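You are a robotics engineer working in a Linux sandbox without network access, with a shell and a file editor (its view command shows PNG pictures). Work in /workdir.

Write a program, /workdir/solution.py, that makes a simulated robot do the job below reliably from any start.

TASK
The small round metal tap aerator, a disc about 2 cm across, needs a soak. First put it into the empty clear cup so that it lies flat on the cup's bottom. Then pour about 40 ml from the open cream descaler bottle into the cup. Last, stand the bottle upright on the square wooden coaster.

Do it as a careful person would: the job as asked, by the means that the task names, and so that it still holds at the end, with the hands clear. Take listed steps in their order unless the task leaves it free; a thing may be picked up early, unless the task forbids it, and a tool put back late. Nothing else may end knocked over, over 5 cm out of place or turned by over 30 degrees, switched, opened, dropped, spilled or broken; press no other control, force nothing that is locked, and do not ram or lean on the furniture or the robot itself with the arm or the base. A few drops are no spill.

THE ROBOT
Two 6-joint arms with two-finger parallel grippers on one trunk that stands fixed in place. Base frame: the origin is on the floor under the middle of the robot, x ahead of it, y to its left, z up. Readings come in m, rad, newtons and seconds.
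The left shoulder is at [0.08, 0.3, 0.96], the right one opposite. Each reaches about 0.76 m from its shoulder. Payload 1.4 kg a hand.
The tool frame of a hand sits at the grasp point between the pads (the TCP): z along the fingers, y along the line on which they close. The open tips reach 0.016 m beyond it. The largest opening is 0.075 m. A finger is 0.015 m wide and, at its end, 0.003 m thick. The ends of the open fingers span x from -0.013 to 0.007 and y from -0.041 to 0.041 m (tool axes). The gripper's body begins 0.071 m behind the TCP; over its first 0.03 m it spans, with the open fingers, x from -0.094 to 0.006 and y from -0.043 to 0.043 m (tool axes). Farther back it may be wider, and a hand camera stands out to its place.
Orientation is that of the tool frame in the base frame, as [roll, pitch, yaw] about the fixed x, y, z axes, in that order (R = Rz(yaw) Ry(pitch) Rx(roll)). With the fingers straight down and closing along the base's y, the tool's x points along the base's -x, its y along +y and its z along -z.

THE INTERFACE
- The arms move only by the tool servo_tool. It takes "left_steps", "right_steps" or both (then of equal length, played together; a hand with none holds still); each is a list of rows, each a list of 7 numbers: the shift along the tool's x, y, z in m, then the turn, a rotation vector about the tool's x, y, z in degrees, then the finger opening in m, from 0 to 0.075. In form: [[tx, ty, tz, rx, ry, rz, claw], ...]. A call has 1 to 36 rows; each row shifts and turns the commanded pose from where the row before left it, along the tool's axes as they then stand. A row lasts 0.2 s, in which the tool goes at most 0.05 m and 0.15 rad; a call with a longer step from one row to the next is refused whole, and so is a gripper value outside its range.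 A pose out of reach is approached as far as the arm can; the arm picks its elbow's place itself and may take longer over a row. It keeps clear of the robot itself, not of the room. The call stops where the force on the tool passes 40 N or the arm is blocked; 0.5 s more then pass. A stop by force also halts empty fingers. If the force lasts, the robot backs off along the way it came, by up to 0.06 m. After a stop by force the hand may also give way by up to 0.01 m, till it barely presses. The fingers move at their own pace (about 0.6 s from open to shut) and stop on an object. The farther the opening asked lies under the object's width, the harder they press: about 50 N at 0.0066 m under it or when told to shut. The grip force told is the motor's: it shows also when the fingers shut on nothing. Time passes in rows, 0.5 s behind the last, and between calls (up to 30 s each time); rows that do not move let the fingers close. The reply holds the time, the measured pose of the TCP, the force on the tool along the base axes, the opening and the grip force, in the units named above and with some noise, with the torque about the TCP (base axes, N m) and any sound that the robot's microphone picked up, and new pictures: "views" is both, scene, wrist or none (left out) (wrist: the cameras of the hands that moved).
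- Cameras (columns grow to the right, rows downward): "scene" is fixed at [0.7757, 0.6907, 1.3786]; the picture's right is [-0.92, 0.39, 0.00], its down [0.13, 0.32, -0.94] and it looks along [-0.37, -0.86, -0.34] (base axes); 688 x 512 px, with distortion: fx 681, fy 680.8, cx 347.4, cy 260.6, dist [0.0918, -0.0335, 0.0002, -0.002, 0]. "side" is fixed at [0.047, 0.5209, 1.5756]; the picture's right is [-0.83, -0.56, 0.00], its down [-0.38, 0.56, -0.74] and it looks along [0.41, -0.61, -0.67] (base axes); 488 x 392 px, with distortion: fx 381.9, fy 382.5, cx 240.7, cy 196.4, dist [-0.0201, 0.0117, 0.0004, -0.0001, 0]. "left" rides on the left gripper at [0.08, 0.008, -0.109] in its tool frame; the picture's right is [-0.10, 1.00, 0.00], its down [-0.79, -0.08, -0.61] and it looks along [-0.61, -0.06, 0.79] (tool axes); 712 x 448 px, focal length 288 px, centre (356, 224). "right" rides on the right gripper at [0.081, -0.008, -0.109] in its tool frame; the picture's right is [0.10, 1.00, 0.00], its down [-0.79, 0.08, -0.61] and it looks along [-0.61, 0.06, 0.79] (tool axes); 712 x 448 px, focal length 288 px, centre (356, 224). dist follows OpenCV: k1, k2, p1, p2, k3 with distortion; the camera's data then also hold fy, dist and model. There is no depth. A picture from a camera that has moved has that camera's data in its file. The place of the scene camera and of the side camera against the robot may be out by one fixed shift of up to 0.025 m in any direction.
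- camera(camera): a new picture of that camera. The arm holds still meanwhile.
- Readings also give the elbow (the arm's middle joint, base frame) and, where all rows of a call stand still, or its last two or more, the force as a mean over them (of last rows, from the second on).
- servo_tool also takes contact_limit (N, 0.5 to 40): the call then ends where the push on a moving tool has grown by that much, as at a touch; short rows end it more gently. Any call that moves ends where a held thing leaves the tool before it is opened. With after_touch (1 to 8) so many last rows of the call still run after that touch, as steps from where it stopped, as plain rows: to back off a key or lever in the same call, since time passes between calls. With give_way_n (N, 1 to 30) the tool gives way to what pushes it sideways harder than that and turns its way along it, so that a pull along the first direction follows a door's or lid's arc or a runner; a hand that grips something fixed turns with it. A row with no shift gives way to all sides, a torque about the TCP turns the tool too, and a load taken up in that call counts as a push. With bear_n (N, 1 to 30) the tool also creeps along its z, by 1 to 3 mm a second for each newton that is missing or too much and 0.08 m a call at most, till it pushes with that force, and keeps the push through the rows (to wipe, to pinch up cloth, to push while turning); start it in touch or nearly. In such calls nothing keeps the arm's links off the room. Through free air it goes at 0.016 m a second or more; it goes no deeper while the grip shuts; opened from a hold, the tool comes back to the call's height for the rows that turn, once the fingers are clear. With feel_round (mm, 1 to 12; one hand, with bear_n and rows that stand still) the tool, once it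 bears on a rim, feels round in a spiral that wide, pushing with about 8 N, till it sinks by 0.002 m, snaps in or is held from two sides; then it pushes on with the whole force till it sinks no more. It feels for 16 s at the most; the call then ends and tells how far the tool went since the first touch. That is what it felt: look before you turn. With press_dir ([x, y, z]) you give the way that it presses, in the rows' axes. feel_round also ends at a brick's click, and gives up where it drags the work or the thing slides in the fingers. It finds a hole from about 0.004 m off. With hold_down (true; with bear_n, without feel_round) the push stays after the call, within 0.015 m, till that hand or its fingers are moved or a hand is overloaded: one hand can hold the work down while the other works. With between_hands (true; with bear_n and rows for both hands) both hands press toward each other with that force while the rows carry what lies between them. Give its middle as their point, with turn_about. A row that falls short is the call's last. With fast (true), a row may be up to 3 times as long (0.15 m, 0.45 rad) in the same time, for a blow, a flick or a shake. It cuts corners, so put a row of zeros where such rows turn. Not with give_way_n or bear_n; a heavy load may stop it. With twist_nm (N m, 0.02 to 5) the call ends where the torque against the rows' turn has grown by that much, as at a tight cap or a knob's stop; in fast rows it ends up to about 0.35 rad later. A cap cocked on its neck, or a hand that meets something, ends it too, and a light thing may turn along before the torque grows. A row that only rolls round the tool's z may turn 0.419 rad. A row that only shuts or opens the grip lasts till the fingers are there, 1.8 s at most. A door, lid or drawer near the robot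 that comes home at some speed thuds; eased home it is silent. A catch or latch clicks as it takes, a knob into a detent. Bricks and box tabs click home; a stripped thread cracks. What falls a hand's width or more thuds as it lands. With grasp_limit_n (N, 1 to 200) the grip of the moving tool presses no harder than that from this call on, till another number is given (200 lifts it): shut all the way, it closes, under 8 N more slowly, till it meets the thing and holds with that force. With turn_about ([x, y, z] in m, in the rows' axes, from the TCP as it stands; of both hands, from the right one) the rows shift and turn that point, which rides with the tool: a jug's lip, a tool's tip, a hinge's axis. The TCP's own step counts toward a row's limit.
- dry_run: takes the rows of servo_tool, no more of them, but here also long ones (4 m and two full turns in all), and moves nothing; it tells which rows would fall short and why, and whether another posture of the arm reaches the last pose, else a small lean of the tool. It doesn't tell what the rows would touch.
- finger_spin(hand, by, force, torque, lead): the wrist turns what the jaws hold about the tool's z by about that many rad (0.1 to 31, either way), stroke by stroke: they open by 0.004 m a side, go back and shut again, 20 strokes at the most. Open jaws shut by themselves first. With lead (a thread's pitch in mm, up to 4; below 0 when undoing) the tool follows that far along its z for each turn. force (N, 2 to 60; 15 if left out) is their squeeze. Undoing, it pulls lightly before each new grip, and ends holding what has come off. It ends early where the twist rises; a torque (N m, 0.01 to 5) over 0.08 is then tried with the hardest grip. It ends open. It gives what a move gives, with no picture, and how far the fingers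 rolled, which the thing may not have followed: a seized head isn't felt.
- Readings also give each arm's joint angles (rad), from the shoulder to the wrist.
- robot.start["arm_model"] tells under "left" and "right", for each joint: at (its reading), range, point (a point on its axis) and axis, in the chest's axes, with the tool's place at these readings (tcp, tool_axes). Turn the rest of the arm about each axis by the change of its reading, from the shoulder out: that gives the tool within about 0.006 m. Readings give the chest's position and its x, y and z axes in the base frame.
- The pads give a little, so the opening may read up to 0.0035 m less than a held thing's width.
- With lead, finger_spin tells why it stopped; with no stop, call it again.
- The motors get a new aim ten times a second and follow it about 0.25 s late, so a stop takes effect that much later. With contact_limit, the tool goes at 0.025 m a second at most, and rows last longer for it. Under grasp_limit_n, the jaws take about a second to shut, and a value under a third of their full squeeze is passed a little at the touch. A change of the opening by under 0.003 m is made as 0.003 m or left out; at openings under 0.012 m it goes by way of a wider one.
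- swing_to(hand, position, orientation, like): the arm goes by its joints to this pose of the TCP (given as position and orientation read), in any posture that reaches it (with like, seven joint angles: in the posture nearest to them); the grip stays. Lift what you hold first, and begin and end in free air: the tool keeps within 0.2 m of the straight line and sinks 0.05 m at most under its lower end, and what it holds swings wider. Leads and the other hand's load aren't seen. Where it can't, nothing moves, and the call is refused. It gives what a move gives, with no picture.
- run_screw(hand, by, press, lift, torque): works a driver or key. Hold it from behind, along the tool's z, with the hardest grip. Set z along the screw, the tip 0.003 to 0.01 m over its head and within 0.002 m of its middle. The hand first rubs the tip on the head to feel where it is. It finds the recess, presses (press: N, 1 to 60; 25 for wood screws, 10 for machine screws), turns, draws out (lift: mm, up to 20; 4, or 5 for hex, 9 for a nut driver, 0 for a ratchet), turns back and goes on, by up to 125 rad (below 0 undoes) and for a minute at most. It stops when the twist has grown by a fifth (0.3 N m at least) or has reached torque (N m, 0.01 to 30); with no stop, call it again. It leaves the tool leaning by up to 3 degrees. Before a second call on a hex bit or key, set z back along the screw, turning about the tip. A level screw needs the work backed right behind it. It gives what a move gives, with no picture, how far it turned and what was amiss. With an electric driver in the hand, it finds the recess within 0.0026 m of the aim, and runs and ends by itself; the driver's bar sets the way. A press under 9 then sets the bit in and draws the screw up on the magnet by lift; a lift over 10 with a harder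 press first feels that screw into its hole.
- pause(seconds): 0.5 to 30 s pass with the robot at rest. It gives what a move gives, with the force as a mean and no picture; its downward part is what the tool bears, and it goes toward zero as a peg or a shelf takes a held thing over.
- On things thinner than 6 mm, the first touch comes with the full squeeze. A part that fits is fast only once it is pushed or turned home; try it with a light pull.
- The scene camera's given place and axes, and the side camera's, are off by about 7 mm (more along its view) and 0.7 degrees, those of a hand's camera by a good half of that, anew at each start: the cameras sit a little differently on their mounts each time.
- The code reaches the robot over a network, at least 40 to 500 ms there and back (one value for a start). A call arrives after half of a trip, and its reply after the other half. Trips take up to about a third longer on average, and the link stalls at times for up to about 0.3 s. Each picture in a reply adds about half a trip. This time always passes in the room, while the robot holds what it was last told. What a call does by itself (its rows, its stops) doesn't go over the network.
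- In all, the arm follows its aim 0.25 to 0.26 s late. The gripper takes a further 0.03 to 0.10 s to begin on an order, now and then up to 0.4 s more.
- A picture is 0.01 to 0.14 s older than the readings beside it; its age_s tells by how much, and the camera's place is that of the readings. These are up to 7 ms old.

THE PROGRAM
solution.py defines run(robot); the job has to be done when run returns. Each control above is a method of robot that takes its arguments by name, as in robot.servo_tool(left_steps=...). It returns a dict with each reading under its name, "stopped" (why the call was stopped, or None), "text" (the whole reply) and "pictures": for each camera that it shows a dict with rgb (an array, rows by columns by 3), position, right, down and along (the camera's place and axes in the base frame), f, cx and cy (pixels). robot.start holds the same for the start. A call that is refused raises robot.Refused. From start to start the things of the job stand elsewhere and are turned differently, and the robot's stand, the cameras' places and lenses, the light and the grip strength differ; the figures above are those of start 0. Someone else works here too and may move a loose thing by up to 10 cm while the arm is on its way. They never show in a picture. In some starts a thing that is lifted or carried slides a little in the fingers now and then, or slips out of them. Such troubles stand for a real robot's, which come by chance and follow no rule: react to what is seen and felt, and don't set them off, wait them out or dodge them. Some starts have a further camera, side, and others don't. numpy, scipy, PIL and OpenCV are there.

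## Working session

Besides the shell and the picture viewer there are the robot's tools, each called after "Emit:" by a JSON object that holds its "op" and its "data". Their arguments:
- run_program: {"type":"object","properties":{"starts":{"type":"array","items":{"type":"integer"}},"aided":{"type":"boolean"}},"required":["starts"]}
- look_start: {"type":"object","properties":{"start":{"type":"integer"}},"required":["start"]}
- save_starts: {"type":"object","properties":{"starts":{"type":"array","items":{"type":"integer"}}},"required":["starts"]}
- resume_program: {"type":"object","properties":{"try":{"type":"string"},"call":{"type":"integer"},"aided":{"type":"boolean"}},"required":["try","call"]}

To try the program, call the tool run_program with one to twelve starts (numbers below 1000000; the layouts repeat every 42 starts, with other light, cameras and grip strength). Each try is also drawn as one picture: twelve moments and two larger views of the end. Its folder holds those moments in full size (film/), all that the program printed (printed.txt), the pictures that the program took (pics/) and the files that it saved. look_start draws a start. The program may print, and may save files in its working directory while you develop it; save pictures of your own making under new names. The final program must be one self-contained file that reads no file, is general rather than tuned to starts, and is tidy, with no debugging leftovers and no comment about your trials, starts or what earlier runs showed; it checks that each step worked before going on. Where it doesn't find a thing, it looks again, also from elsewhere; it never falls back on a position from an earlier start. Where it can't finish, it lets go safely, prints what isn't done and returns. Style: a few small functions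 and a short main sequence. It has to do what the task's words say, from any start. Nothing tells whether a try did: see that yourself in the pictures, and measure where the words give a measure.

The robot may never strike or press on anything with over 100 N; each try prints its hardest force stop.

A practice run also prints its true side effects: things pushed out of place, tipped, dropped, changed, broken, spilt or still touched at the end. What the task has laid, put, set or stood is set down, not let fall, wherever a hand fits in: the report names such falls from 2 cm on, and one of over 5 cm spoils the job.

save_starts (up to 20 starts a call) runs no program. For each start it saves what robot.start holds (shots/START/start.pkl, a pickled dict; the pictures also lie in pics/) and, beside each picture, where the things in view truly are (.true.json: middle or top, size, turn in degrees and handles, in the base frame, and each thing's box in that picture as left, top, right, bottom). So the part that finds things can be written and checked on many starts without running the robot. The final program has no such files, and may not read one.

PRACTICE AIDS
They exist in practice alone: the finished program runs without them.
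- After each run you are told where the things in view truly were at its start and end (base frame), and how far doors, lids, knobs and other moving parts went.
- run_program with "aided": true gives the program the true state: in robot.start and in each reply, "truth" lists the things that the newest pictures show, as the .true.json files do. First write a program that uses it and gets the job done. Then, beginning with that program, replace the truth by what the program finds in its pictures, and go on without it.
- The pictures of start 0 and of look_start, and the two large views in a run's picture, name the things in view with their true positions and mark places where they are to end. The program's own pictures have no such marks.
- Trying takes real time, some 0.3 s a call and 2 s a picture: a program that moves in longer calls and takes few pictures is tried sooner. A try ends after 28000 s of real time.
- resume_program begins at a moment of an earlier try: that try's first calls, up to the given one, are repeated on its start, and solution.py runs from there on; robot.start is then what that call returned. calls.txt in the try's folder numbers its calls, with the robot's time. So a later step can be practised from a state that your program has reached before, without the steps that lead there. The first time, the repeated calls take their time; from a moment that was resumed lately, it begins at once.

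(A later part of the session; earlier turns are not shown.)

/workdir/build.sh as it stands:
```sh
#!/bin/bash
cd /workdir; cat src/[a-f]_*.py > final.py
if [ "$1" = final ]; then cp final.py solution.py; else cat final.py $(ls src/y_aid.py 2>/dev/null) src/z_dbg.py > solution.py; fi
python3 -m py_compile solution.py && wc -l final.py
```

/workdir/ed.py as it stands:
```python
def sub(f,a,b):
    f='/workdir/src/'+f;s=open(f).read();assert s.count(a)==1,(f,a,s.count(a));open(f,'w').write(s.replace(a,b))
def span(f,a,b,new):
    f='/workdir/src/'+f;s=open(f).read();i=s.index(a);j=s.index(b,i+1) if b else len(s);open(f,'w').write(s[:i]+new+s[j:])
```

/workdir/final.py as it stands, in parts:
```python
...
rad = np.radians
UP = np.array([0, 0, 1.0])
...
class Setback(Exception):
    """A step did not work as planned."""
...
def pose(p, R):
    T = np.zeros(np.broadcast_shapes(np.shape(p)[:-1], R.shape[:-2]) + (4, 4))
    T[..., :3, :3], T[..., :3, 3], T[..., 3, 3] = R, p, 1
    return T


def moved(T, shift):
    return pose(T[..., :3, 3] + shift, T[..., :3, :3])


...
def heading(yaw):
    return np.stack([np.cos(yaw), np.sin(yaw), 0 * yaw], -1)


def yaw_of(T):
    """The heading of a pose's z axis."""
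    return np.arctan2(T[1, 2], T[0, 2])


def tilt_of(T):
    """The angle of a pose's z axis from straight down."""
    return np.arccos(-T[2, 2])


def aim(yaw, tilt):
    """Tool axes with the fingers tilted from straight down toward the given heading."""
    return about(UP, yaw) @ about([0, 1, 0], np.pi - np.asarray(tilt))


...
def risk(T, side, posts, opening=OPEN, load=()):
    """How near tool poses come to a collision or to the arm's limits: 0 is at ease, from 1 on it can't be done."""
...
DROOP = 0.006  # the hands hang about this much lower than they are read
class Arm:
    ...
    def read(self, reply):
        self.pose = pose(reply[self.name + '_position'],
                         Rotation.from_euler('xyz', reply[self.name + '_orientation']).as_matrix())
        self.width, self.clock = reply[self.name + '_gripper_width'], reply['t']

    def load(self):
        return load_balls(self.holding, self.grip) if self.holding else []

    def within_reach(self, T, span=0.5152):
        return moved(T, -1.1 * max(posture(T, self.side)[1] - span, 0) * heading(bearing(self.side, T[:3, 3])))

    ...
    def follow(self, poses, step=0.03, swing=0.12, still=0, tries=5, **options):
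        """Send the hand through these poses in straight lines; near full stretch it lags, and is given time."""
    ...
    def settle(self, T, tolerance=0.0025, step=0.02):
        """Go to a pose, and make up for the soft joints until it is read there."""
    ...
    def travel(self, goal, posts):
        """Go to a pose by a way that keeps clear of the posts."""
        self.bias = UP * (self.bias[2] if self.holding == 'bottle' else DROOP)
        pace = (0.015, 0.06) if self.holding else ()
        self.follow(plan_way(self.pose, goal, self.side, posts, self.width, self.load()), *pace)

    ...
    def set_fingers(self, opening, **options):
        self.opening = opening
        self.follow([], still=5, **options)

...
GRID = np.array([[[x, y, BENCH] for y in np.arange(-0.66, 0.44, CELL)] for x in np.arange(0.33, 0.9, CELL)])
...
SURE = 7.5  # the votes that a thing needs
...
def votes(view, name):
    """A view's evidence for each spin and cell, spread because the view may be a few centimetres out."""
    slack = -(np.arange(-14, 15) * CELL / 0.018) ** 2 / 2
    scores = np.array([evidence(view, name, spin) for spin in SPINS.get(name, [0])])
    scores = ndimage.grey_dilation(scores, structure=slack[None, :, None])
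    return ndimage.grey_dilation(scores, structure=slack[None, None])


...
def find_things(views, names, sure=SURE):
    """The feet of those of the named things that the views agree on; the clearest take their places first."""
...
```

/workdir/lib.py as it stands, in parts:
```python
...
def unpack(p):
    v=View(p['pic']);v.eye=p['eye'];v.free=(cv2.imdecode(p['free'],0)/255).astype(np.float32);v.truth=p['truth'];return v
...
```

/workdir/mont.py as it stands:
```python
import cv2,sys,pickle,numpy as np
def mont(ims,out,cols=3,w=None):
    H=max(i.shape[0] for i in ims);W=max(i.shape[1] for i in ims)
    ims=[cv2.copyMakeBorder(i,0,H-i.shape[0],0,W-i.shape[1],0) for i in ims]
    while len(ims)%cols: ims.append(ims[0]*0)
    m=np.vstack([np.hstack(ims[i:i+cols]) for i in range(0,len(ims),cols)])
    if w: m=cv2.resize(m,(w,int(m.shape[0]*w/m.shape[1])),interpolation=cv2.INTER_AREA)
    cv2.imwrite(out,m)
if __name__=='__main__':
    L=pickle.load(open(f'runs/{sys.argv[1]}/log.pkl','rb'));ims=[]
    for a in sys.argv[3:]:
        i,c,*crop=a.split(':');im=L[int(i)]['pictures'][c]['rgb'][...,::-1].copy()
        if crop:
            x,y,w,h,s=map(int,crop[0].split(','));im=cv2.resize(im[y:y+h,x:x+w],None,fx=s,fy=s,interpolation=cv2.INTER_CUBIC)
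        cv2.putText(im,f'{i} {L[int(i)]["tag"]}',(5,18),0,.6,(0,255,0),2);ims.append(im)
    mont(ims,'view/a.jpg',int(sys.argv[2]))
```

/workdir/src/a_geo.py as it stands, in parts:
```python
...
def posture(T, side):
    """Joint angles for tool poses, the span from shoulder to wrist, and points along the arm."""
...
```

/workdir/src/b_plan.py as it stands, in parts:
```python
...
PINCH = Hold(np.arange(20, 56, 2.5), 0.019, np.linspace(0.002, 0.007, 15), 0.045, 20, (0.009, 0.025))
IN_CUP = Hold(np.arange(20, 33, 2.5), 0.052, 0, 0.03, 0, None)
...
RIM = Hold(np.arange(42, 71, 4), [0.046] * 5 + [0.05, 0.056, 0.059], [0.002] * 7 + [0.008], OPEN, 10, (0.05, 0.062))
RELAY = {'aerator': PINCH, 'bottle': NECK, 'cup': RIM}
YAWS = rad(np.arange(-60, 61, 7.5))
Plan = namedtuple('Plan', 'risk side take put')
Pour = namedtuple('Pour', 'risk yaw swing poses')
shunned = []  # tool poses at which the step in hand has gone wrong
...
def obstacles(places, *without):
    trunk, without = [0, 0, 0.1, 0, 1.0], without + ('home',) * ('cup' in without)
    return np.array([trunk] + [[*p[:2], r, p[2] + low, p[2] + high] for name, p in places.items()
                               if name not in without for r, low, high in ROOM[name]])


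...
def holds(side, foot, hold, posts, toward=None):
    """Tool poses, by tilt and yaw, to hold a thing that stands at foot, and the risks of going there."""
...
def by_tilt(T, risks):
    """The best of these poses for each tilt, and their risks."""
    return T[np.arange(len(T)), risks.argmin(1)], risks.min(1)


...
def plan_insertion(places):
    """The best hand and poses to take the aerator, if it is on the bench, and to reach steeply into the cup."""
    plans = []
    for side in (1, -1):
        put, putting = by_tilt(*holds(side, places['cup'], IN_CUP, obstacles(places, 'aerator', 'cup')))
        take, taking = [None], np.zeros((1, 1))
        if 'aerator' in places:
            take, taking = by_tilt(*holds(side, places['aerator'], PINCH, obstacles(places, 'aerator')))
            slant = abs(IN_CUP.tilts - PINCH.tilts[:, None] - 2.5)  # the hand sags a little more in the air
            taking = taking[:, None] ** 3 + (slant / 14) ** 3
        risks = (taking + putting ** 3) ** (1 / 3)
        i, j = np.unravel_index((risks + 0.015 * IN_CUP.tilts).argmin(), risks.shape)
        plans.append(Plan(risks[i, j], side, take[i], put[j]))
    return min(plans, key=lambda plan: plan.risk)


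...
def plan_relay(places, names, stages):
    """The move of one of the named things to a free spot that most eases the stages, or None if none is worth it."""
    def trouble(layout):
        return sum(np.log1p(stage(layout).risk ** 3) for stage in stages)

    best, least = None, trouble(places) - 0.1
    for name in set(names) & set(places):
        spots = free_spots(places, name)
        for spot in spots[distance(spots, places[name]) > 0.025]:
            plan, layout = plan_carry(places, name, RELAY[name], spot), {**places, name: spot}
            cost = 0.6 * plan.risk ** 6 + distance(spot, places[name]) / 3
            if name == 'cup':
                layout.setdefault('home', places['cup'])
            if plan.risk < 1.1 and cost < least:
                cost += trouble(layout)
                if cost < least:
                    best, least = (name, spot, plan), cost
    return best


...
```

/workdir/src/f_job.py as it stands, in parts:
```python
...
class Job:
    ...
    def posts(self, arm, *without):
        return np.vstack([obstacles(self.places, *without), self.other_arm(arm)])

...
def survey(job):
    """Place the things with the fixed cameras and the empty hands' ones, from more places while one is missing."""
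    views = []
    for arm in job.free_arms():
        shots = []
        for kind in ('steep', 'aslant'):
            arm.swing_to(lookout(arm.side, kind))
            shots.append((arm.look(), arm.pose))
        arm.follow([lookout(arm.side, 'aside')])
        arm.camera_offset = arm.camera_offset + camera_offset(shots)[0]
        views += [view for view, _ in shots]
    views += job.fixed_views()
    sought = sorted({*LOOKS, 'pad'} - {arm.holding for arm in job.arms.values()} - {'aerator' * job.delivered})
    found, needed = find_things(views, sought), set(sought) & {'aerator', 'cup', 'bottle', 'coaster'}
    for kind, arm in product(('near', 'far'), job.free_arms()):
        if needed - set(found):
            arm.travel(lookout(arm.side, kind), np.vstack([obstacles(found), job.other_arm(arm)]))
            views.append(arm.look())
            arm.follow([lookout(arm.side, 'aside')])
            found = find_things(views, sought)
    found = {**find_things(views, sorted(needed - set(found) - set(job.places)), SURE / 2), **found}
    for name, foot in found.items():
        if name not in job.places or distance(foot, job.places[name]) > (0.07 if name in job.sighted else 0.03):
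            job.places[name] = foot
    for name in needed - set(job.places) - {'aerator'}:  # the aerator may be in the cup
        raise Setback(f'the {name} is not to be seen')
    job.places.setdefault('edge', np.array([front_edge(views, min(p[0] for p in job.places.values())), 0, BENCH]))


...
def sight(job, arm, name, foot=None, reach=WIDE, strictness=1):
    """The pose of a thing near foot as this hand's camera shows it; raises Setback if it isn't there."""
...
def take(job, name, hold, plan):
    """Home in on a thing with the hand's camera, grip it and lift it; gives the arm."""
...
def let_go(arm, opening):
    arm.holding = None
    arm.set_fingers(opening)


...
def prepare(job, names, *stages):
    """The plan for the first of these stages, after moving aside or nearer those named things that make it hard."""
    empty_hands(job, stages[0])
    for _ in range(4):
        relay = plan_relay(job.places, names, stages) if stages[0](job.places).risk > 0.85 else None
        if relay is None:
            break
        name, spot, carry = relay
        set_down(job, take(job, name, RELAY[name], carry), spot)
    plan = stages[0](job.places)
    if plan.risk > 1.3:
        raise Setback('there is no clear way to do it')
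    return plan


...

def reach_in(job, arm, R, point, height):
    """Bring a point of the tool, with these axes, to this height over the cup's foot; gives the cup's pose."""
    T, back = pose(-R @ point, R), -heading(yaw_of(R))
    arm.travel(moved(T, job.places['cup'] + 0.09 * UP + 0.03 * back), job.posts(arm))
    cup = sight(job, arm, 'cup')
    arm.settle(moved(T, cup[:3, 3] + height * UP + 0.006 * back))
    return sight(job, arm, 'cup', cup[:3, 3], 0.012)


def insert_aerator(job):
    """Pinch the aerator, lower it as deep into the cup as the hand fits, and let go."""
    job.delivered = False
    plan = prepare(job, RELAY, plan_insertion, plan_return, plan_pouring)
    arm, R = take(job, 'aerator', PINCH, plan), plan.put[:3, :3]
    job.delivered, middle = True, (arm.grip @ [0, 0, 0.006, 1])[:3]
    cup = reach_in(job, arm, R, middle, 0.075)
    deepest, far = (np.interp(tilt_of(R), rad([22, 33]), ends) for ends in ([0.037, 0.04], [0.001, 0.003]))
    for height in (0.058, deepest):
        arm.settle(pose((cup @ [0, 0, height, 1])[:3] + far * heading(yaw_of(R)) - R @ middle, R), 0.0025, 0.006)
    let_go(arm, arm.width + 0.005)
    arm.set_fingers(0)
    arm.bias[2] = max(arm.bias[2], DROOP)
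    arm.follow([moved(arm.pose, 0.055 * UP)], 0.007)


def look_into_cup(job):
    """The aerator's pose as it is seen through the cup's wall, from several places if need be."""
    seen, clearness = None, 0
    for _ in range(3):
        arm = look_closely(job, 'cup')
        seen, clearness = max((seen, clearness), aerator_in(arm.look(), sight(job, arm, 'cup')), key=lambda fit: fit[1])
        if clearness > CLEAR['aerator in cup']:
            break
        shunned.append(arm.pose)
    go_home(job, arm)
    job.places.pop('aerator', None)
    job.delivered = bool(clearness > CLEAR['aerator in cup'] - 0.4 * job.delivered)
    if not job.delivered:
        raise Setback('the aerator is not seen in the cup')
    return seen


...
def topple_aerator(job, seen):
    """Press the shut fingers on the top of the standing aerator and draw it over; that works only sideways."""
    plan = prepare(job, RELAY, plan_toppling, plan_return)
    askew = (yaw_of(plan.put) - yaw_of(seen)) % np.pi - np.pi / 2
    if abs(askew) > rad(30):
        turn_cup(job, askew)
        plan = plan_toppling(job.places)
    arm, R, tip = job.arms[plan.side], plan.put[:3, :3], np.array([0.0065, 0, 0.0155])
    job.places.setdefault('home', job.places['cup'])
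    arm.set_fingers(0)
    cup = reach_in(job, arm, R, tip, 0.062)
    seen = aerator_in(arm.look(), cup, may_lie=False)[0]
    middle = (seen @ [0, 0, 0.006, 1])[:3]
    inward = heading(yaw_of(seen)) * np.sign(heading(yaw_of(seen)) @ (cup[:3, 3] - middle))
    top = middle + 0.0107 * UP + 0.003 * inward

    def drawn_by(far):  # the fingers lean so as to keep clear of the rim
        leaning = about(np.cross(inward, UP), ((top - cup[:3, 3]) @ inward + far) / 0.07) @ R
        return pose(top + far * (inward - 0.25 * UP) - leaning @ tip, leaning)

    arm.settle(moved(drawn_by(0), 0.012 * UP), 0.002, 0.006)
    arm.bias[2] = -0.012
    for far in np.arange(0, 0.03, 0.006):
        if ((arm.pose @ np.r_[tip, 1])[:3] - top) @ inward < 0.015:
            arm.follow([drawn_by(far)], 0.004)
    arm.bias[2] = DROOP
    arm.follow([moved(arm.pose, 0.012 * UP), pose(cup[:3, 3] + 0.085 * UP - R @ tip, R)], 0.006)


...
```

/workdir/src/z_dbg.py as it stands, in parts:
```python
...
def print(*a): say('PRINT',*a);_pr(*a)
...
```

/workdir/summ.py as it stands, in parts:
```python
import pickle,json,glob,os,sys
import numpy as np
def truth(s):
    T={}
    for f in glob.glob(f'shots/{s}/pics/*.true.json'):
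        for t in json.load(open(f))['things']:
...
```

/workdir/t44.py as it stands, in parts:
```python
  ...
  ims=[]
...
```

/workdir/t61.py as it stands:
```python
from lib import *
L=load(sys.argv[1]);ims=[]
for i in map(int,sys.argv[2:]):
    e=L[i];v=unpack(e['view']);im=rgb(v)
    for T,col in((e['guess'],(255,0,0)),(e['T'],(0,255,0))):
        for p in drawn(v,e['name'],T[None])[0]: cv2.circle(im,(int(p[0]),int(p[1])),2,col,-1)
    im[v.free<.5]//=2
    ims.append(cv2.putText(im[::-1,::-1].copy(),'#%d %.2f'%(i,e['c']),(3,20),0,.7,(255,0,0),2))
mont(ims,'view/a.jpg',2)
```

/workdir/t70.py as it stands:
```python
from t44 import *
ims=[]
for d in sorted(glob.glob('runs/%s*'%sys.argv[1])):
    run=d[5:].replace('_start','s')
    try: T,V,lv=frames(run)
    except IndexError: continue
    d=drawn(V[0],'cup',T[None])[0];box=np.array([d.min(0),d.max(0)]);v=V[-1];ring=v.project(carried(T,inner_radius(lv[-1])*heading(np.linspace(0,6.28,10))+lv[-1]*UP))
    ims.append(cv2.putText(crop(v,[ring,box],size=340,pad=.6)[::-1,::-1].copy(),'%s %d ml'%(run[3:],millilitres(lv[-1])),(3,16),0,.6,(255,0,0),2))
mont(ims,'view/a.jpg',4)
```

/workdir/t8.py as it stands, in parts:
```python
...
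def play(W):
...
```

```bash
cd /workdir; python3 t61.py 062s35 8 9; cat > t81.py <<'E'
from lib import *
P={k:np.r_[v,.9] for k,v in {'pad': (0.535, 0.182), 'pad end': (0.535, 0.218), 'coaster': (0.56, -0.185), 'cup': (0.755, -0.05), 'bottle': (0.715, -0.195), 'sprayer': (0.63, -0.435), 'cap': (0.8, -0.03), 'aerator': (0.66, 0.115),'edge':(.444,0)}.items()}
for c in((.755,-.05),(.741,-.049),(.76,0),(.78,-.1)):
    P['cup']=np.r_[c,.9]
    for side in(1,-1):
        T,r=holds(side,P['cup'],RIM,obstacles(P,'cup'))
        print(c,side,r.min(1).round(2),[round(float(posture(T[i,r[i].argmin()],side)[1]),3) for i in range(len(T))])
    print([round(s(P).risk,2) for s in(plan_insertion,plan_return,plan_pouring)],plan_relay(P,RELAY,(plan_insertion,plan_return,plan_pouring)))
E
python3 t81.py
```

```text
(0.755, -0.05) 1 [4.93 4.47 4.03 3.6  3.2  2.84 2.51 2.03] [0.657, 0.641, 0.625, 0.61, 0.595, 0.582, 0.57, 0.553]
(0.755, -0.05) -1 [3.88 3.42 2.98 2.55 2.14 1.77 1.45 0.96] [0.62, 0.603, 0.587, 0.572, 0.557, 0.544, 0.532, 0.515]
[np.float64(5.25), np.float64(1.05), np.float64(1.92)] ('cup', array([0.529, 0.03 , 0.9  ]), Plan(risk=np.float64(1.0097934094453083), side=-1, take=array([[-0.3234, -0.3253,  0.8886,  0.7474],
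       [-0.1113,  0.9456,  0.3057, -0.0526],
       [-0.9397,  0.    , -0.342 ,  0.959 ],
       [ 0.    ,  0.    ,  0.    ,  1.    ]]), put=None))
(0.741, -0.049) 1 [4.58 4.13 3.69 3.26 2.85 2.49 2.16 1.68] [0.645, 0.629, 0.613, 0.597, 0.583, 0.57, 0.558, 0.541]
(0.741, -0.049) -1 [3.54 3.08 2.64 2.21 1.79 1.43 1.1  0.67] [0.608, 0.591, 0.575, 0.559, 0.545, 0.531, 0.52, 0.504]
[np.float64(4.94), np.float64(0.78), np.float64(1.56)] ('cup', array([0.529, 0.06 , 0.9  ]), Plan(risk=np.float64(0.7852937294644774), side=-1, take=array([[-0.3333, -0.2246,  0.9157,  0.7332],
       [-0.0768,  0.9744,  0.2111, -0.0508],
       [-0.9397,  0.    , -0.342 ,  0.959 ],
       [ 0.    ,  0.    ,  0.    ,  1.    ]]), put=None))
(0.76, 0) 1 [4.49 4.03 3.59 3.16 2.75 2.39 2.07 1.58] [0.642, 0.625, 0.609, 0.594, 0.579, 0.566, 0.554, 0.537]
(0.76, 0) -1 [4.49 4.03 3.59 3.16 2.75 2.39 2.07 1.58] [0.642, 0.625, 0.609, 0.594, 0.579, 0.566, 0.554, 0.537]
[np.float64(5.71), np.float64(1.6), np.float64(2.61)] None
(0.78, -0.1) 1 [6.14 5.69 5.25 4.83 4.42 4.07 3.74 3.27] [0.701, 0.685, 0.669, 0.654, 0.639, 0.626, 0.615, 0.598]
(0.78, -0.1) -1 [4.11 3.65 3.21 2.78 2.37 2.01 1.68 1.25] [0.628, 0.611, 0.596, 0.58, 0.565, 0.552, 0.54, 0.525]
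[np.float64(5.47), np.float64(1.51), np.float64(2.17)] ('bottle', array([ 0.589, -0.3  ,  0.9  ]), Plan(risk=np.float64(0.02741556778080377), side=-1, take=array([[-0.1032, -0.1583,  0.982 ,  0.712 ],
       [-0.0165,  0.9874,  0.1574, -0.1955],
       [-0.9945,  0.    , -0.1045,  1.022 ],
       [ 0.    ,  0.    ,  0.    ,  1.    ]]), put=None))
```

View /workdir/view/a.jpg

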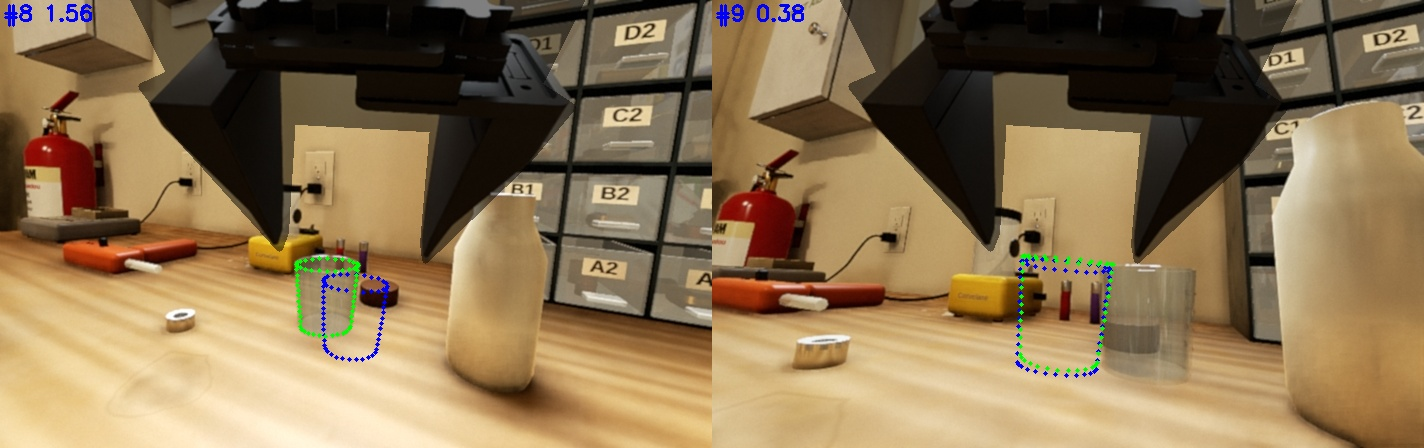

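```bash
cd /workdir; cp -r src src_bak_0020; cat t8.py; grep -h "survey#0" runs/0[4-6]*/out.txt | grep -c "missing {'sprayer'}"; grep -l "survey#0.*missing {'sprayer'}" runs/0[4-6]*/out.txt; cat src/e_find.py; python3 - <<'E'
import json,glob
for f in glob.glob('shots/36/pics/*true.json'):
    for t in json.load(open(f)):
        if 'spray' in t['name']: print(f,t)
E
```

```text
import sys,time
exec(open('src/a_geo.py').read()+open('src/b_plan.py').read())
from summ import truth
KEY={'aerator':'tap aerator','cup':'dosing cup','bottle':'descaler bottle','coaster':'split wooden coaster','pad':'paint pad','sprayer':'pressure sprayer'}
def world(s):
    T=truth(s);W={k:np.r_[T[n]['centre'][:2],.9] for k,n in KEY.items() if n in T};W['cap']=W['pad']+[.27,-.24,0] if 'descaler cap' not in T else np.r_[T['descaler cap']['centre'][:2],.9];W['pad end']=W['pad']+[0,.018,0];W['pad']=W['pad']-[0,.018,0];W['edge']=np.array([([t['handles'][0][0]+.012 for k,t in T.items() if 'tool drawer' in k]+[min(p[0] for p in W.values())-.05])[0]+float(__import__('os').environ.get('DE',0)),0,.9]);return W
def yt(T): return '%d/%d'%(np.degrees(np.arctan2(T[1,2],T[0,2])),np.degrees(np.arccos(-T[2,2])))
def prep(W,names,*stages):
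    o=''
    for k in range(4):
        p=stages[0](W)
        if p.risk<.85: break
        r=plan_relay(W,names,stages)
        if r is None: break
        if r[0]=='cup': W.setdefault('home',W['cup'])
        o+=' [%.2f: %s %s %d mm %.2f]'%(p.risk,r[0],'LR'[r[2].side<0],distance(r[1],W[r[0]])*1e3,r[2].risk);W[r[0]]=r[1]
    p=stages[0](W);return p,o+' %s %s %.2f %s'%(stages[0].__name__[5:8].upper(),'LR'[p.side<0],p.risk,yt(p.take))
def play(W):
    p,o=prep(W,RELAY,plan_insertion,plan_return,plan_pouring);o+=' '+yt(p.put);W.pop('aerator')
    if cup_is_away(W):
        p,t=prep(W,['bottle'],plan_return,plan_pouring);W['cup']=return_spot(W);o+=t+' %d'%(distance(W['cup'],W['home'])*1e3)
    W.pop('home',0)
    p,t=prep(W,['bottle'],plan_pouring);o+=t
    g=grip_on(pose(W.pop('bottle'),np.eye(3)),p.take);q,w=plan_watched_pour(W,p.side,g);o+=' pour %.2f span %.3f'%(q.risk,posture(q.poses,p.side)[1].max())
    o+=' watch %.2f %.2f'%(w.risk,np.linalg.norm((w.put@[.08,0,-.109,1])[:2]-W['cup'][:2]))
    o+=' coa %.2f'%plan_setting(W,p.side,'bottle',g,W['coaster']+.012*UP,'coaster').risk
    return o
if __name__=='__main__':
  for s in (map(int,sys.argv[1:]) if sys.argv[1:] else range(32)):
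    t0=time.time();print('%2d'%s+play(world(s)),'%.0fs'%(time.time()-t0),flush=True)
2
runs/048_start1/out.txt
runs/062_start36/out.txt


# ---------------------------------------------------------------- finding things on the bench

CELL = 0.005
GRID = np.array([[[x, y, BENCH] for y in np.arange(-0.66, 0.44, CELL)] for x in np.arange(0.33, 0.9, CELL)])
SPINS = {'coaster': rad(np.arange(0, 90, 11.25)), 'pad': rad(np.arange(0, 180, 15))}
TONES = np.float32([[1, 1, 1], [-8, 0, 8], [-8, -5, 8], [8, -13, 5]])  # bright, grey, grey for its brightness, red
# How much each cue speaks for a thing.
LOOKS = {'aerator': [-14, 8, 3, 3, 1, 2, 2, -2, 7, 2, 3, -9, -6, 5],
         'cup': [-9, 11, 7, -3, 0, 4, 1, -11, -1, 7, -6, -2, 0, 1],
         'bottle': [-23, 14, 9, 0, 2, 1, -3, 3, -1, 2, 1, 2, 1, 10],
         'coaster': [-23, 6, 1, 2, -4, 4, 4, -3, 4, -4, -5, 2, 5, 5, 9, 10],
         'sprayer': [-23, 17, 2, 10, 3, 7, 2, -7, -1, -1, 6, 7, 3, -6],
         'cap': [-14, 5, 8, 2, -3, 5, 6, 3, -4, 2, 1, -1, -4, 2]}
SURE = 7.5  # the votes that a thing needs


def tones(view):
    """The picture in tones, and how much each pixel looks like the bench's wood."""
    image, bench = cv2.GaussianBlur(view.light, (0, 0), 0.8) @ TONES.T, view.project(GRID[16:90:2, 54:194:2])
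    wood = np.median(sample(image, bench)[sample(view.free, bench) > 0.9], 0)
    return image, np.exp(-(((image - wood) / np.float32([2, 2, 1.5, 0.5])) ** 2).sum(-1) / 2)


def dark_line(view, T, start, end, flanks):
    """For each pose, how clearly a dark line runs from start to end between lighter flanks, on any side of a square."""
    lines = np.linspace(start, end, 6) + np.array([*flanks, *np.outer([-0.2, 0, 0.2], np.subtract(*flanks))])[:, None]
    points = carried(pose(0 * UP, about(UP, rad([0, 90, 180, 270]))), lines.reshape(-1, 3)).reshape(-1, 3)
    light = sample(view.light[..., 1], view.project(carried(T, points))).reshape(-1, 4, 5, 6)
    return np.tanh((light[:, :, :2].min(2) - light[:, :, 2:].min(2)) / 0.2).mean(2).max(1)


def cues(view, name, spin):
    """Cells where a thing might stand, with cues: edges, contrast, and how plain and wooden it is in and about it."""
    T = pose(GRID.reshape(-1, 3), about(UP, spin))
    pixels = view.project(carried(T, square(24) * COASTER)) if name == 'coaster' else drawn(view, name, T, 24)
    across, along, seen = view.edges(pixels, 1.3 if view.focal[0] < 450 else 2.2)
    edge = np.tanh((np.log1p((across ** 2).sum(-1)) - np.log1p((along ** 2).sum(-1))) / 1.5) * seen
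    cells = np.flatnonzero(edge.mean(1) >= min(edge.mean(1).max(), 0.2))
    edge, pixels, T, (image, wood) = edge[cells], pixels[cells], T[cells], tones(view)
    rings = [pixels + part * (pixels - pixels.mean(1, keepdims=True)) for part in (-0.4, 0.4)]
    inner, outer = (sample(image, ring) for ring in rings)
    contrast = np.tanh(inner - outer) * (sample(view.free, rings[0]) * sample(view.free, rings[1]))[..., None]
    columns = [np.ones(len(T)), edge.mean(1), edge.reshape(-1, 4, 6).mean(2).min(1), contrast.mean(1),
               abs(contrast[..., :3]).mean(1), *(np.tanh(ring.std(1).mean(1)) for ring in (inner, outer)),
               *(sample(wood, ring).mean(1) for ring in rings)]
    if name == 'coaster':  # it has a dark split and dark sides
        split = [0.012, 0, 0.012], [0.04, 0, 0.012], [[0, 0.007, 0], [0, -0.007, 0]]
        side = [0.045, -0.04, 0.006], [0.045, 0.04, 0.006], [[-0.01, 0, 0.006], [0.01, 0, -0.006]]
        columns += [dark_line(view, T, *split), dark_line(view, T, *side)]
    return cells, np.column_stack(columns)


def evidence(view, name, spin):
    """For each cell of the bench, how much this view speaks for the thing standing there."""
    if name == 'pad':  # a red oblong
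        red = ((view.light @ np.float32([1, -2, 1]) - 0.15) / 0.25).clip(0, 1) * view.free
        size = (abs((GRID[:29, :29] - GRID[14, 14]) @ about(UP, spin))[..., :2] - [0.04, 0.025]).max(-1)
        kernel = sum(sign * part / part.sum() for sign, part in ((1, size < 0), (-1, abs(size - 0.015) < 0.01)))
        return 8 * cv2.filter2D(sample(red, view.project(GRID + 0.015 * UP)), -1, kernel).clip(0)
    cells, found = cues(view, name, spin)
    scores = np.zeros(GRID.shape[:2], np.float32)
    scores.flat[cells] = (found @ LOOKS[name] + 4).clip(0, 8)
    return scores


def votes(view, name):
    """A view's evidence for each spin and cell, spread because the view may be a few centimetres out."""
    slack = -(np.arange(-14, 15) * CELL / 0.018) ** 2 / 2
    scores = np.array([evidence(view, name, spin) for spin in SPINS.get(name, [0])])
    scores = ndimage.grey_dilation(scores, structure=slack[None, :, None])
    return ndimage.grey_dilation(scores, structure=slack[None, None])


def front_edge(views, limit):
    """How far ahead, short of limit, the bench's light top begins."""
    x, slant = np.array(list(product(np.arange(0.26, limit, 0.002), np.arange(-0.08, 0.09, 0.01)))).T
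    y, found = np.linspace(-0.3, 0.3, 61), []
    lines = np.stack(np.broadcast_arrays(x[:, None] + slant[:, None] * y, y, BENCH), -1)
    for view in views:
        near, far = (view.project(lines + [shift, 0, 0]) for shift in (-0.006, 0.006))
        step = sample(view.light[..., 1], far) - sample(view.light[..., 1], near)
        found.append(x[(np.tanh(step / 0.4) * sample(view.free, near) * sample(view.free, far)).mean(1).argmax()])
    return np.median(found)


def find_things(views, names, sure=SURE):
    """The feet of those of the named things that the views agree on; the clearest take their places first."""
    for view, name in product(views, names):
        if name not in view.cache:
            view.cache[name] = votes(view, name)
    totals, places = {name: sum(view.cache[name] for view in views) for name in names}, {}
    while totals and max(total.max() for total in totals.values()) > sure:
        name = max(totals, key=lambda name: totals[name].max())
        spin, row, column = np.unravel_index(totals[name].argmax(), totals.pop(name).shape)
        places[name] = foot = GRID[row, column]
        if name == 'pad':
            places['pad'], places['pad end'] = (foot + end * heading(SPINS[name][spin]) for end in (-0.018, 0.018))
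        for other, total in totals.items():
            if {name, other} not in ({'aerator', 'cup'}, {'bottle', 'coaster'}):
                total[:, distance(GRID, foot) < ROOM[name][0][0] + ROOM[other][0][0] - 0.02] = 0
    return places
```

```bash
cd /workdir; cat > t82.py <<'E'
from lib import *
import re
rows=[]
for f in sorted(glob.glob('runs/0[4-6]*/out.txt')):
    L=open(f).read().split('\n')
    for i,l in enumerate(L):
        m=re.search(r' take .*\) (\w+) grip (\[.*\])',l)
        if m:
            se=[x for x in L[max(i-4,0):i-1] if ' settle' in x or 'touch_down' in x][-1:]
            if not se: continue
            a=re.search(r'err \[(.*?)\] bias \[(.*?)\]',se[0]);e,b=[np.array(x.split(),float) for x in a.groups()]
            if np.hypot(*b[:2])>10 or np.hypot(*e[:2])>4 or abs(e[2])>7 and m[1]!='aerator': print(f[5:16],m[1],m[2],'err',e,'bias',b)
            rows.append(m[1])
from collections import Counter;print(Counter(rows))
for f in sorted(glob.glob('runs/0[4-6]*/out.txt')):
    for l in open(f):
        a=re.search(r'touch_down.*err \[(.*?)\] bias \[(.*?)\]',l)
        if a:
            e,b=[np.array(x.split(),float) for x in a.groups()]
            if np.hypot(*b[:2])>12 or np.hypot(*e[:2])>6: print(f[5:16],l.strip())
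for r in('062s36','048s1'):
    e=load(r)[0];V=[unpack(v) for v in e['views']]
    tot=sum(votes(v,'sprayer') for v in V);k=np.unravel_index(tot.argmax(),tot.shape);print(r,tot.max(),GRID[k[1],k[2]])
E
python3 t82.py; python3 - <<'E'
import sys;sys.path.insert(0,'/workdir')
from summ import truth
for s in(36,1): print([(k,t['centre']) for k,t in truth(s).items() if 'spray' in k])
E
```

```text
045_start24 aerator [ 6.   0.  18.2] err [-5.5  2.4 -4.1] bias [ 33.6  -7.6 -14.5]
Counter({'bottle': 64, 'aerator': 42, 'cup': 36})
044_start9/ 244 399.2 touch_down (5 calls) right err [13.9  6.2  7.1] bias [14.9  6.3 10.5]
045_start19 200 389.6 touch_down (6 calls) left err [ 4.8 -4.2 14.6] bias [ 1.7 -4.2 -7.6]
045_start20 81 147.4 touch_down (18 calls) left err [  7.4  -3.8 -14.9] bias [ 4.  -3.2 -6.9]
045_start21 303 614.4 touch_down (12 calls) right err [ 7.   2.8 -3.5] bias [ 37.8  15.3 -19.4]
045_start24 35  87.2 touch_down (10 calls) left err [-5.5  2.4 -4.1] bias [ 33.6  -7.6 -14.5]
045_start28 296 672.8 touch_down (7 calls) right err [ 5.5  2.5 13.6] bias [  5.1   0.1 -22.3]
045_start6/ 47 109.7 touch_down (12 calls) right err [5.1 3.7 0.2] bias [  0.1  -0.4 -15.2]
048_start15 490 917.5 touch_down (4 calls) left err [-14.2  15.3   6.3] bias [ 42.5 -43.8  15.8]
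048_start16 81 165.7 touch_down (9 calls) right err [7.1 1.7 2.5] bias [ 5.9  1.4 -0.4]
048_start16 272 533.3 touch_down (12 calls) left err [ 5.4 -6.8 -4. ] bias [ 18.2 -23.3  -3.3]
048_start22 44  89.2 touch_down (11 calls) left err [ 6.1 -2.6 -0.6] bias [  0.9  -0.8 -11.4]
050_start2/ 69 265.0 touch_down (7 calls) left err [ 5.3 -4.3 -0.7] bias [ 1.1  1.7 -5.6]
050_start2/ 125 371.7 touch_down (9 calls) left err [ 4.3 -4.7 -1.2] bias [ 0.3  3.7 -7.8]
051_start23 75 192.2 touch_down (16 calls) left err [ 1.8 -1.2 -6.3] bias [ 18.   -8.3 -22.5]
051_start49 174 260.0 touch_down (8 calls) right err [ 8.3  2.2 24.6] bias [  1.8   0.5 -29.3]
051_start62 81 166.7 touch_down (12 calls) left err [ 6.1 -0.7 -1.7] bias [  1.8   0.6 -13.3]
051_start62 159 314.5 touch_down (9 calls) left err [ 8.1 -1.4 -0.1] bias [ -0.7  -1.2 -16.5]
051_start62 271 506.9 touch_down (12 calls) left err [ 5.1 -3.5  2.2] bias [ -0.4   0.5 -13.7]
057_start52 40 261.8 touch_down (10 calls) right err [ 6.3  0.4 -0.1] bias [ 2.1 -1.9 -8.9]
057_start52 68 305.5 touch_down (9 calls) right err [7.6 0.9 0.8] bias [  1.6   1.  -13. ]
057_start52 96 350.0 touch_down (10 calls) right err [7.5 0.4 0.2] bias [ 2.3 -0.2 -9.2]
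057_start52 125 395.2 touch_down (11 calls) right err [ 7.7  1.4 -0.2] bias [  0.8   0.9 -11.8]
057_start52 166 475.1 touch_down (9 calls) right err [6.9 0.8 0.3] bias [  1.8   1.4 -11.6]
057_start52 195 521.3 touch_down (11 calls) right err [6.3 1.3 0.2] bias [  2.    2.5 -12.2]
057_start52 252 611.7 touch_down (11 calls) right err [7.3 1.2 0.2] bias [  1.7   2.9 -12.2]
057_start52 307 718.1 touch_down (11 calls) right err [7.3 1.4 0.2] bias [  1.2   1.5 -12.2]
057_start52 387 847.1 touch_down (9 calls) right err [6.5 0.6 0.8] bias [ 1.9  0.7 -6.8]
062_start33 170 382.1 touch_down (12 calls) right err [5.8 3.7 1.1] bias [  2.3  -2.1 -16.1]
062_start34 201 432.7 touch_down (11 calls) left err [ 6.4 -0.5 -0.1] bias [  1.    0.2 -11.9]
062_start35 54 120.3 touch_down (13 calls) right err [16.9  3.6  3.4] bias [16.3  3.2  1.1]
062_start41 130 265.6 touch_down (13 calls) left err [ 6.5 -0.4 -2. ] bias [ -0.2   1.1 -16. ]
062s36 6.9044695 [ 0.565 -0.35   0.9  ]
048s1 3.5445464 [ 0.61  -0.655  0.9  ]
[]
[('pressure sprayer', [0.63, -0.538, 1.006]), ('sprayer vent key', [0.676, -0.537, 1.056]), ('sprayer pump handle', [0.63, -0.537, 1.141])]
```

```bash
cd /workdir; cat > fix5.py <<'E'
from ed import *
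sub('src/b_plan.py',"""        put, putting = by_tilt(*holds(side, places['cup'], IN_CUP, obstacles(places, 'aerator', 'cup')))
""","""        posts = obstacles(places, 'aerator', 'cup')
        T, risks = holds(side, places['cup'], IN_CUP, posts)
        put, putting = by_tilt(T, np.maximum(risks, risk(moved(T, 0.032 * UP), side, posts, IN_CUP.opening)))
""")
sub('src/b_plan.py',"if plan.risk < 1.1 and cost < least:","if plan.risk < HOPELESS and cost < least:")
sub('src/b_plan.py',"""YAWS = rad(np.arange(-60, 61, 7.5))
""","""YAWS = rad(np.arange(-60, 61, 7.5))
HOPELESS = 1.3  # the risk beyond which a plan is not even tried
""")
sub('src/f_job.py',"""    if plan.risk > 1.3:
        raise""","""    if plan.risk > HOPELESS:
        shunned.clear()
        raise""")
span('src/f_job.py',"def reach_in(","def look_into_cup(",'''def reach_in(job, arm, R, point, height):
    """Bring a point of the tool to this height over the cup's foot; gives the tool's axes and the cup's pose."""
    def over(foot, up, back):
        return pose(foot + up * UP - back * heading(yaw_of(R)) - R @ point, R)

    arm.travel(arm.within_reach(over(job.places['cup'], 0.09, 0.03), 0.5), job.posts(arm))
    foot = sight(job, arm, 'cup')[:3, 3]
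    stretch = max(posture(over(foot, 0.06, -0.003), arm.side)[1] - 0.498, 0)
    if stretch > 0.019:
        raise Setback('the cup is too far off to reach into')
    R = aim(yaw_of(R), tilt_of(R) + stretch / 0.24)  # a straight elbow is unsteady, so the hand tilts instead
    arm.settle(over(foot, height, 0.006))
    return R, sight(job, arm, 'cup', foot, 0.012)


def insert_aerator(job):
    """Pinch the aerator, lower it as deep into the cup as the hand fits, and let go."""
    job.delivered = False
    plan = prepare(job, RELAY, plan_insertion, plan_return, plan_pouring)
    arm = take(job, 'aerator', PINCH, plan)
    job.delivered, middle = True, (arm.grip @ [0, 0, 0.006, 1])[:3]
    R, cup = reach_in(job, arm, plan.put[:3, :3], middle, 0.075)
    deepest = np.interp(tilt_of(R), rad([22, 33, 38]), [0.037, 0.04, 0.043])
    ahead = np.interp(tilt_of(R), rad([22, 33]), [0.001, 0.003]) * heading(yaw_of(R))
    for height in (0.058, deepest):
        arm.settle(pose((cup @ [0, 0, height, 1])[:3] + ahead - R @ middle, R), 0.0025, 0.006)
    let_go(arm, arm.width + 0.005)
    arm.set_fingers(0)
    arm.bias[2] = max(arm.bias[2], DROOP)
    arm.follow([moved(arm.pose, 0.055 * UP)], 0.007)


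''')
sub('src/f_job.py',"""    arm, R, tip = job.arms[plan.side], plan.put[:3, :3], np.array([0.0065, 0, 0.0155])
""","""    arm, tip = job.arms[plan.side], np.array([0.0065, 0, 0.0155])
""")
sub('src/f_job.py',"""    cup = reach_in(job, arm, R, tip, 0.062)
""","""    R, cup = reach_in(job, arm, plan.put[:3, :3], tip, 0.062)
""")
sub('src/f_job.py',"""    found = {**find_things(views, sorted(needed - set(found) - set(job.places)), SURE / 2), **found}
""","""    for name, foot in find_things(views, sought, SURE / 2).items():
        if name in (needed | {'sprayer'}) - set(job.places):
            found.setdefault(name, foot)
""")
E
cat ed.py; python3 fix5.py; ./build.sh; grep -n "def look_into_cup" -A3 final.py; cat > t83.py <<'E'
from t8 import *
def W(d): return {k:np.r_[v,.9] for k,v in d.items()}
print(play(W({'pad': (0.535, 0.182), 'pad end': (0.535, 0.218), 'coaster': (0.56, -0.185), 'cup': (0.757, -0.045), 'bottle': (0.715, -0.195), 'sprayer': (0.63, -0.435), 'cap': (0.8, -0.03), 'aerator': (0.66, 0.115),'edge':(.444,0)})))
print(play(W({'pad': (0.465, 0.257), 'pad end': (0.465, 0.293), 'bottle': (0.69, 0.01), 'cap': (0.78, -0.04), 'aerator': (0.59, 0.22), 'coaster': (0.535, -0.17), 'cup': (0.585, 0.105),'sprayer':(.565,-.35),'edge':(.384,0)})))
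E
python3 t83.py
```

```text
def sub(f,a,b):
    f='/workdir/src/'+f;s=open(f).read();assert s.count(a)==1,(f,a,s.count(a));open(f,'w').write(s.replace(a,b))
def span(f,a,b,new):
    f='/workdir/src/'+f;s=open(f).read();i=s.index(a);j=s.index(b,i+1) if b else len(s);open(f,'w').write(s[:i]+new+s[j:])
1362 final.py
1152:def look_into_cup(job):
1153-    """The aerator's pose as it is seen through the cup's wall, from several places if need be."""
1154-    seen, clearness = None, 0
1155-    for _ in range(3):
 [5.34: cup R 251 mm 1.10] [1.03: aerator L 237 mm 0.64] INS L 0.27 -39/32 -27/32 RET R 0.70 20/66 32 [1.19: bottle R 57 mm 0.01] POU R 1.08 -31/78 pour 0.80 span 0.499 watch 0.41 0.33 coa 0.00
 INS L 0.52 13/29 -20/32 POU L 0.31 -9/70 pour 0.02 span 0.438 watch 0.21 0.28 coa 0.00
Traceback (most recent call last):
  File "/workdir/fix5.py", line 2, in <module>
    sub('src/b_plan.py',"""        put, putting = by_tilt(*holds(side, places['cup'], IN_CUP, obstacles(places, 'aerator', 'cup')))
    ~~~^^^^^^^^^^^^^^^^^^^^^^^^^^^^^^^^^^^^^^^^^^^^^^^^^^^^^^^^^^^^^^^^^^^^^^^^^^^^^^^^^^^^^^^^^^^^^^^^^^^^^^^^^^^^^^^^^^^^^^^^^^^^
    ""","""        posts = obstacles(places, 'aerator', 'cup')
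    ^^^^^^^^^^^^^^^^^^^^^^^^^^^^^^^^^^^^^^^^^^^^^^^^^^^^^^^^^^
            T, risks = holds(side, places['cup'], IN_CUP, posts)
            ^^^^^^^^^^^^^^^^^^^^^^^^^^^^^^^^^^^^^^^^^^^^^^^^^^^^
            put, putting = by_tilt(T, np.maximum(risks, risk(moved(T, 0.032 * UP), side, posts, IN_CUP.opening)))
            ^^^^^^^^^^^^^^^^^^^^^^^^^^^^^^^^^^^^^^^^^^^^^^^^^^^^^^^^^^^^^^^^^^^^^^^^^^^^^^^^^^^^^^^^^^^^^^^^^^^^^
    """)
    ^^^^
  File "/workdir/ed.py", line 2, in sub
    f='/workdir/src/'+f;s=open(f).read();assert s.count(a)==1,(f,a,s.count(a));open(f,'w').write(s.replace(a,b))
                          ~~~~^^^
FileNotFoundError: [Errno 2] No such file or directory: '/workdir/src/src/b_plan.py'
```

```bash
cd /workdir; sed -i "s#'src/#'#" fix5.py; python3 fix5.py; ./build.sh; python3 t83.py; python3 t70.py 062
```

```text
1375 final.py
 [5.63: cup R 251 mm 1.10] [1.03: aerator L 237 mm 0.64] INS L 0.27 -39/32 -27/32 RET R 0.70 20/66 32 [1.19: bottle R 57 mm 0.01] POU R 1.08 -31/78 pour 0.80 span 0.499 watch 0.41 0.33 coa 0.00
 [0.92: cup L 57 mm 0.00] INS L 0.14 13/29 -24/32 RET L 0.00 -22/42 0 POU L 0.31 -9/70 pour 0.02 span 0.438 watch 0.21 0.28 coa 0.00
```

View /workdir/view/a.jpg

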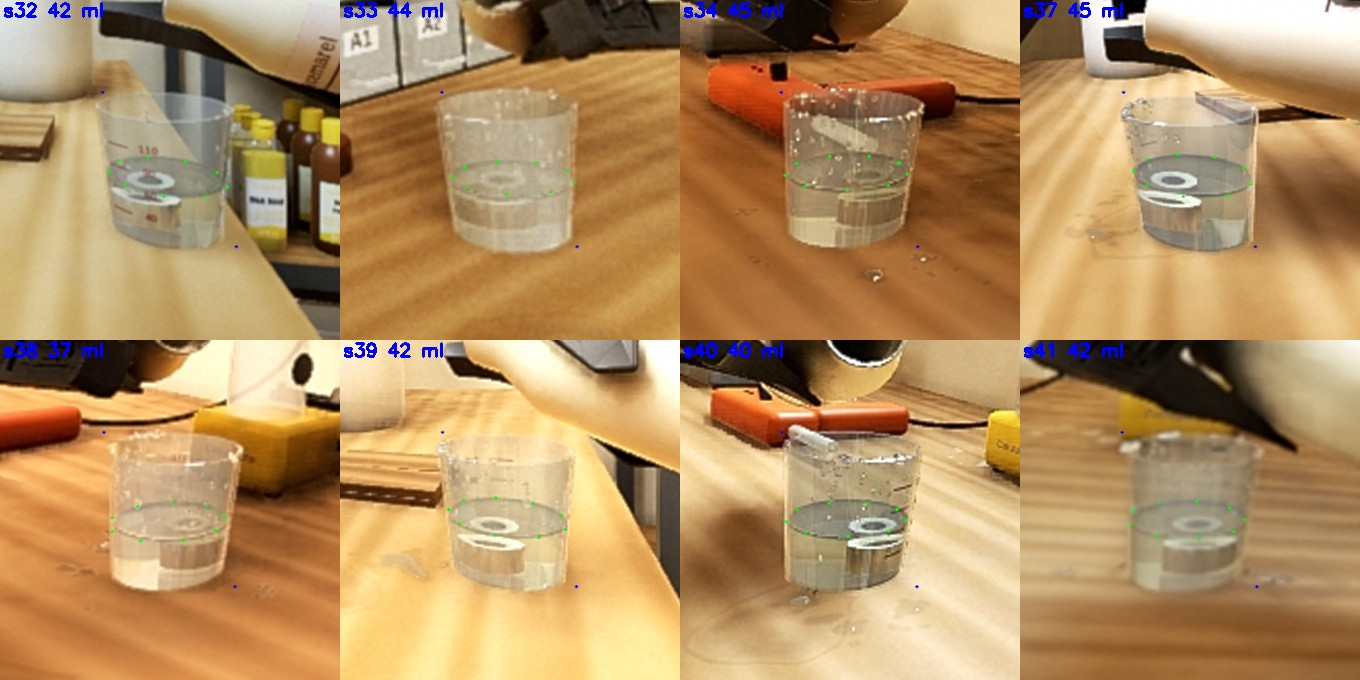

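```bash
cd /workdir; python3 -m pyflakes final.py 2>&1 | head; python3 -c "import ast;ast.parse(open('solution.py').read())"; grep -n "def millilitres" -A6 final.py; awk 'length>120' final.py | wc -l
```

```text
python3.13: No module named pyflakes
671:def millilitres(level):
672-    return max(level - CUP_FLOOR, 0) * np.pi * inner_radius((level + CUP_FLOOR) / 2) ** 2 * 1e6
673-
674-
675-# ---------------------------------------------------------------- one arm
676-
677-DROOP = 0.006  # the hands hang about this much lower than they are read
0
```

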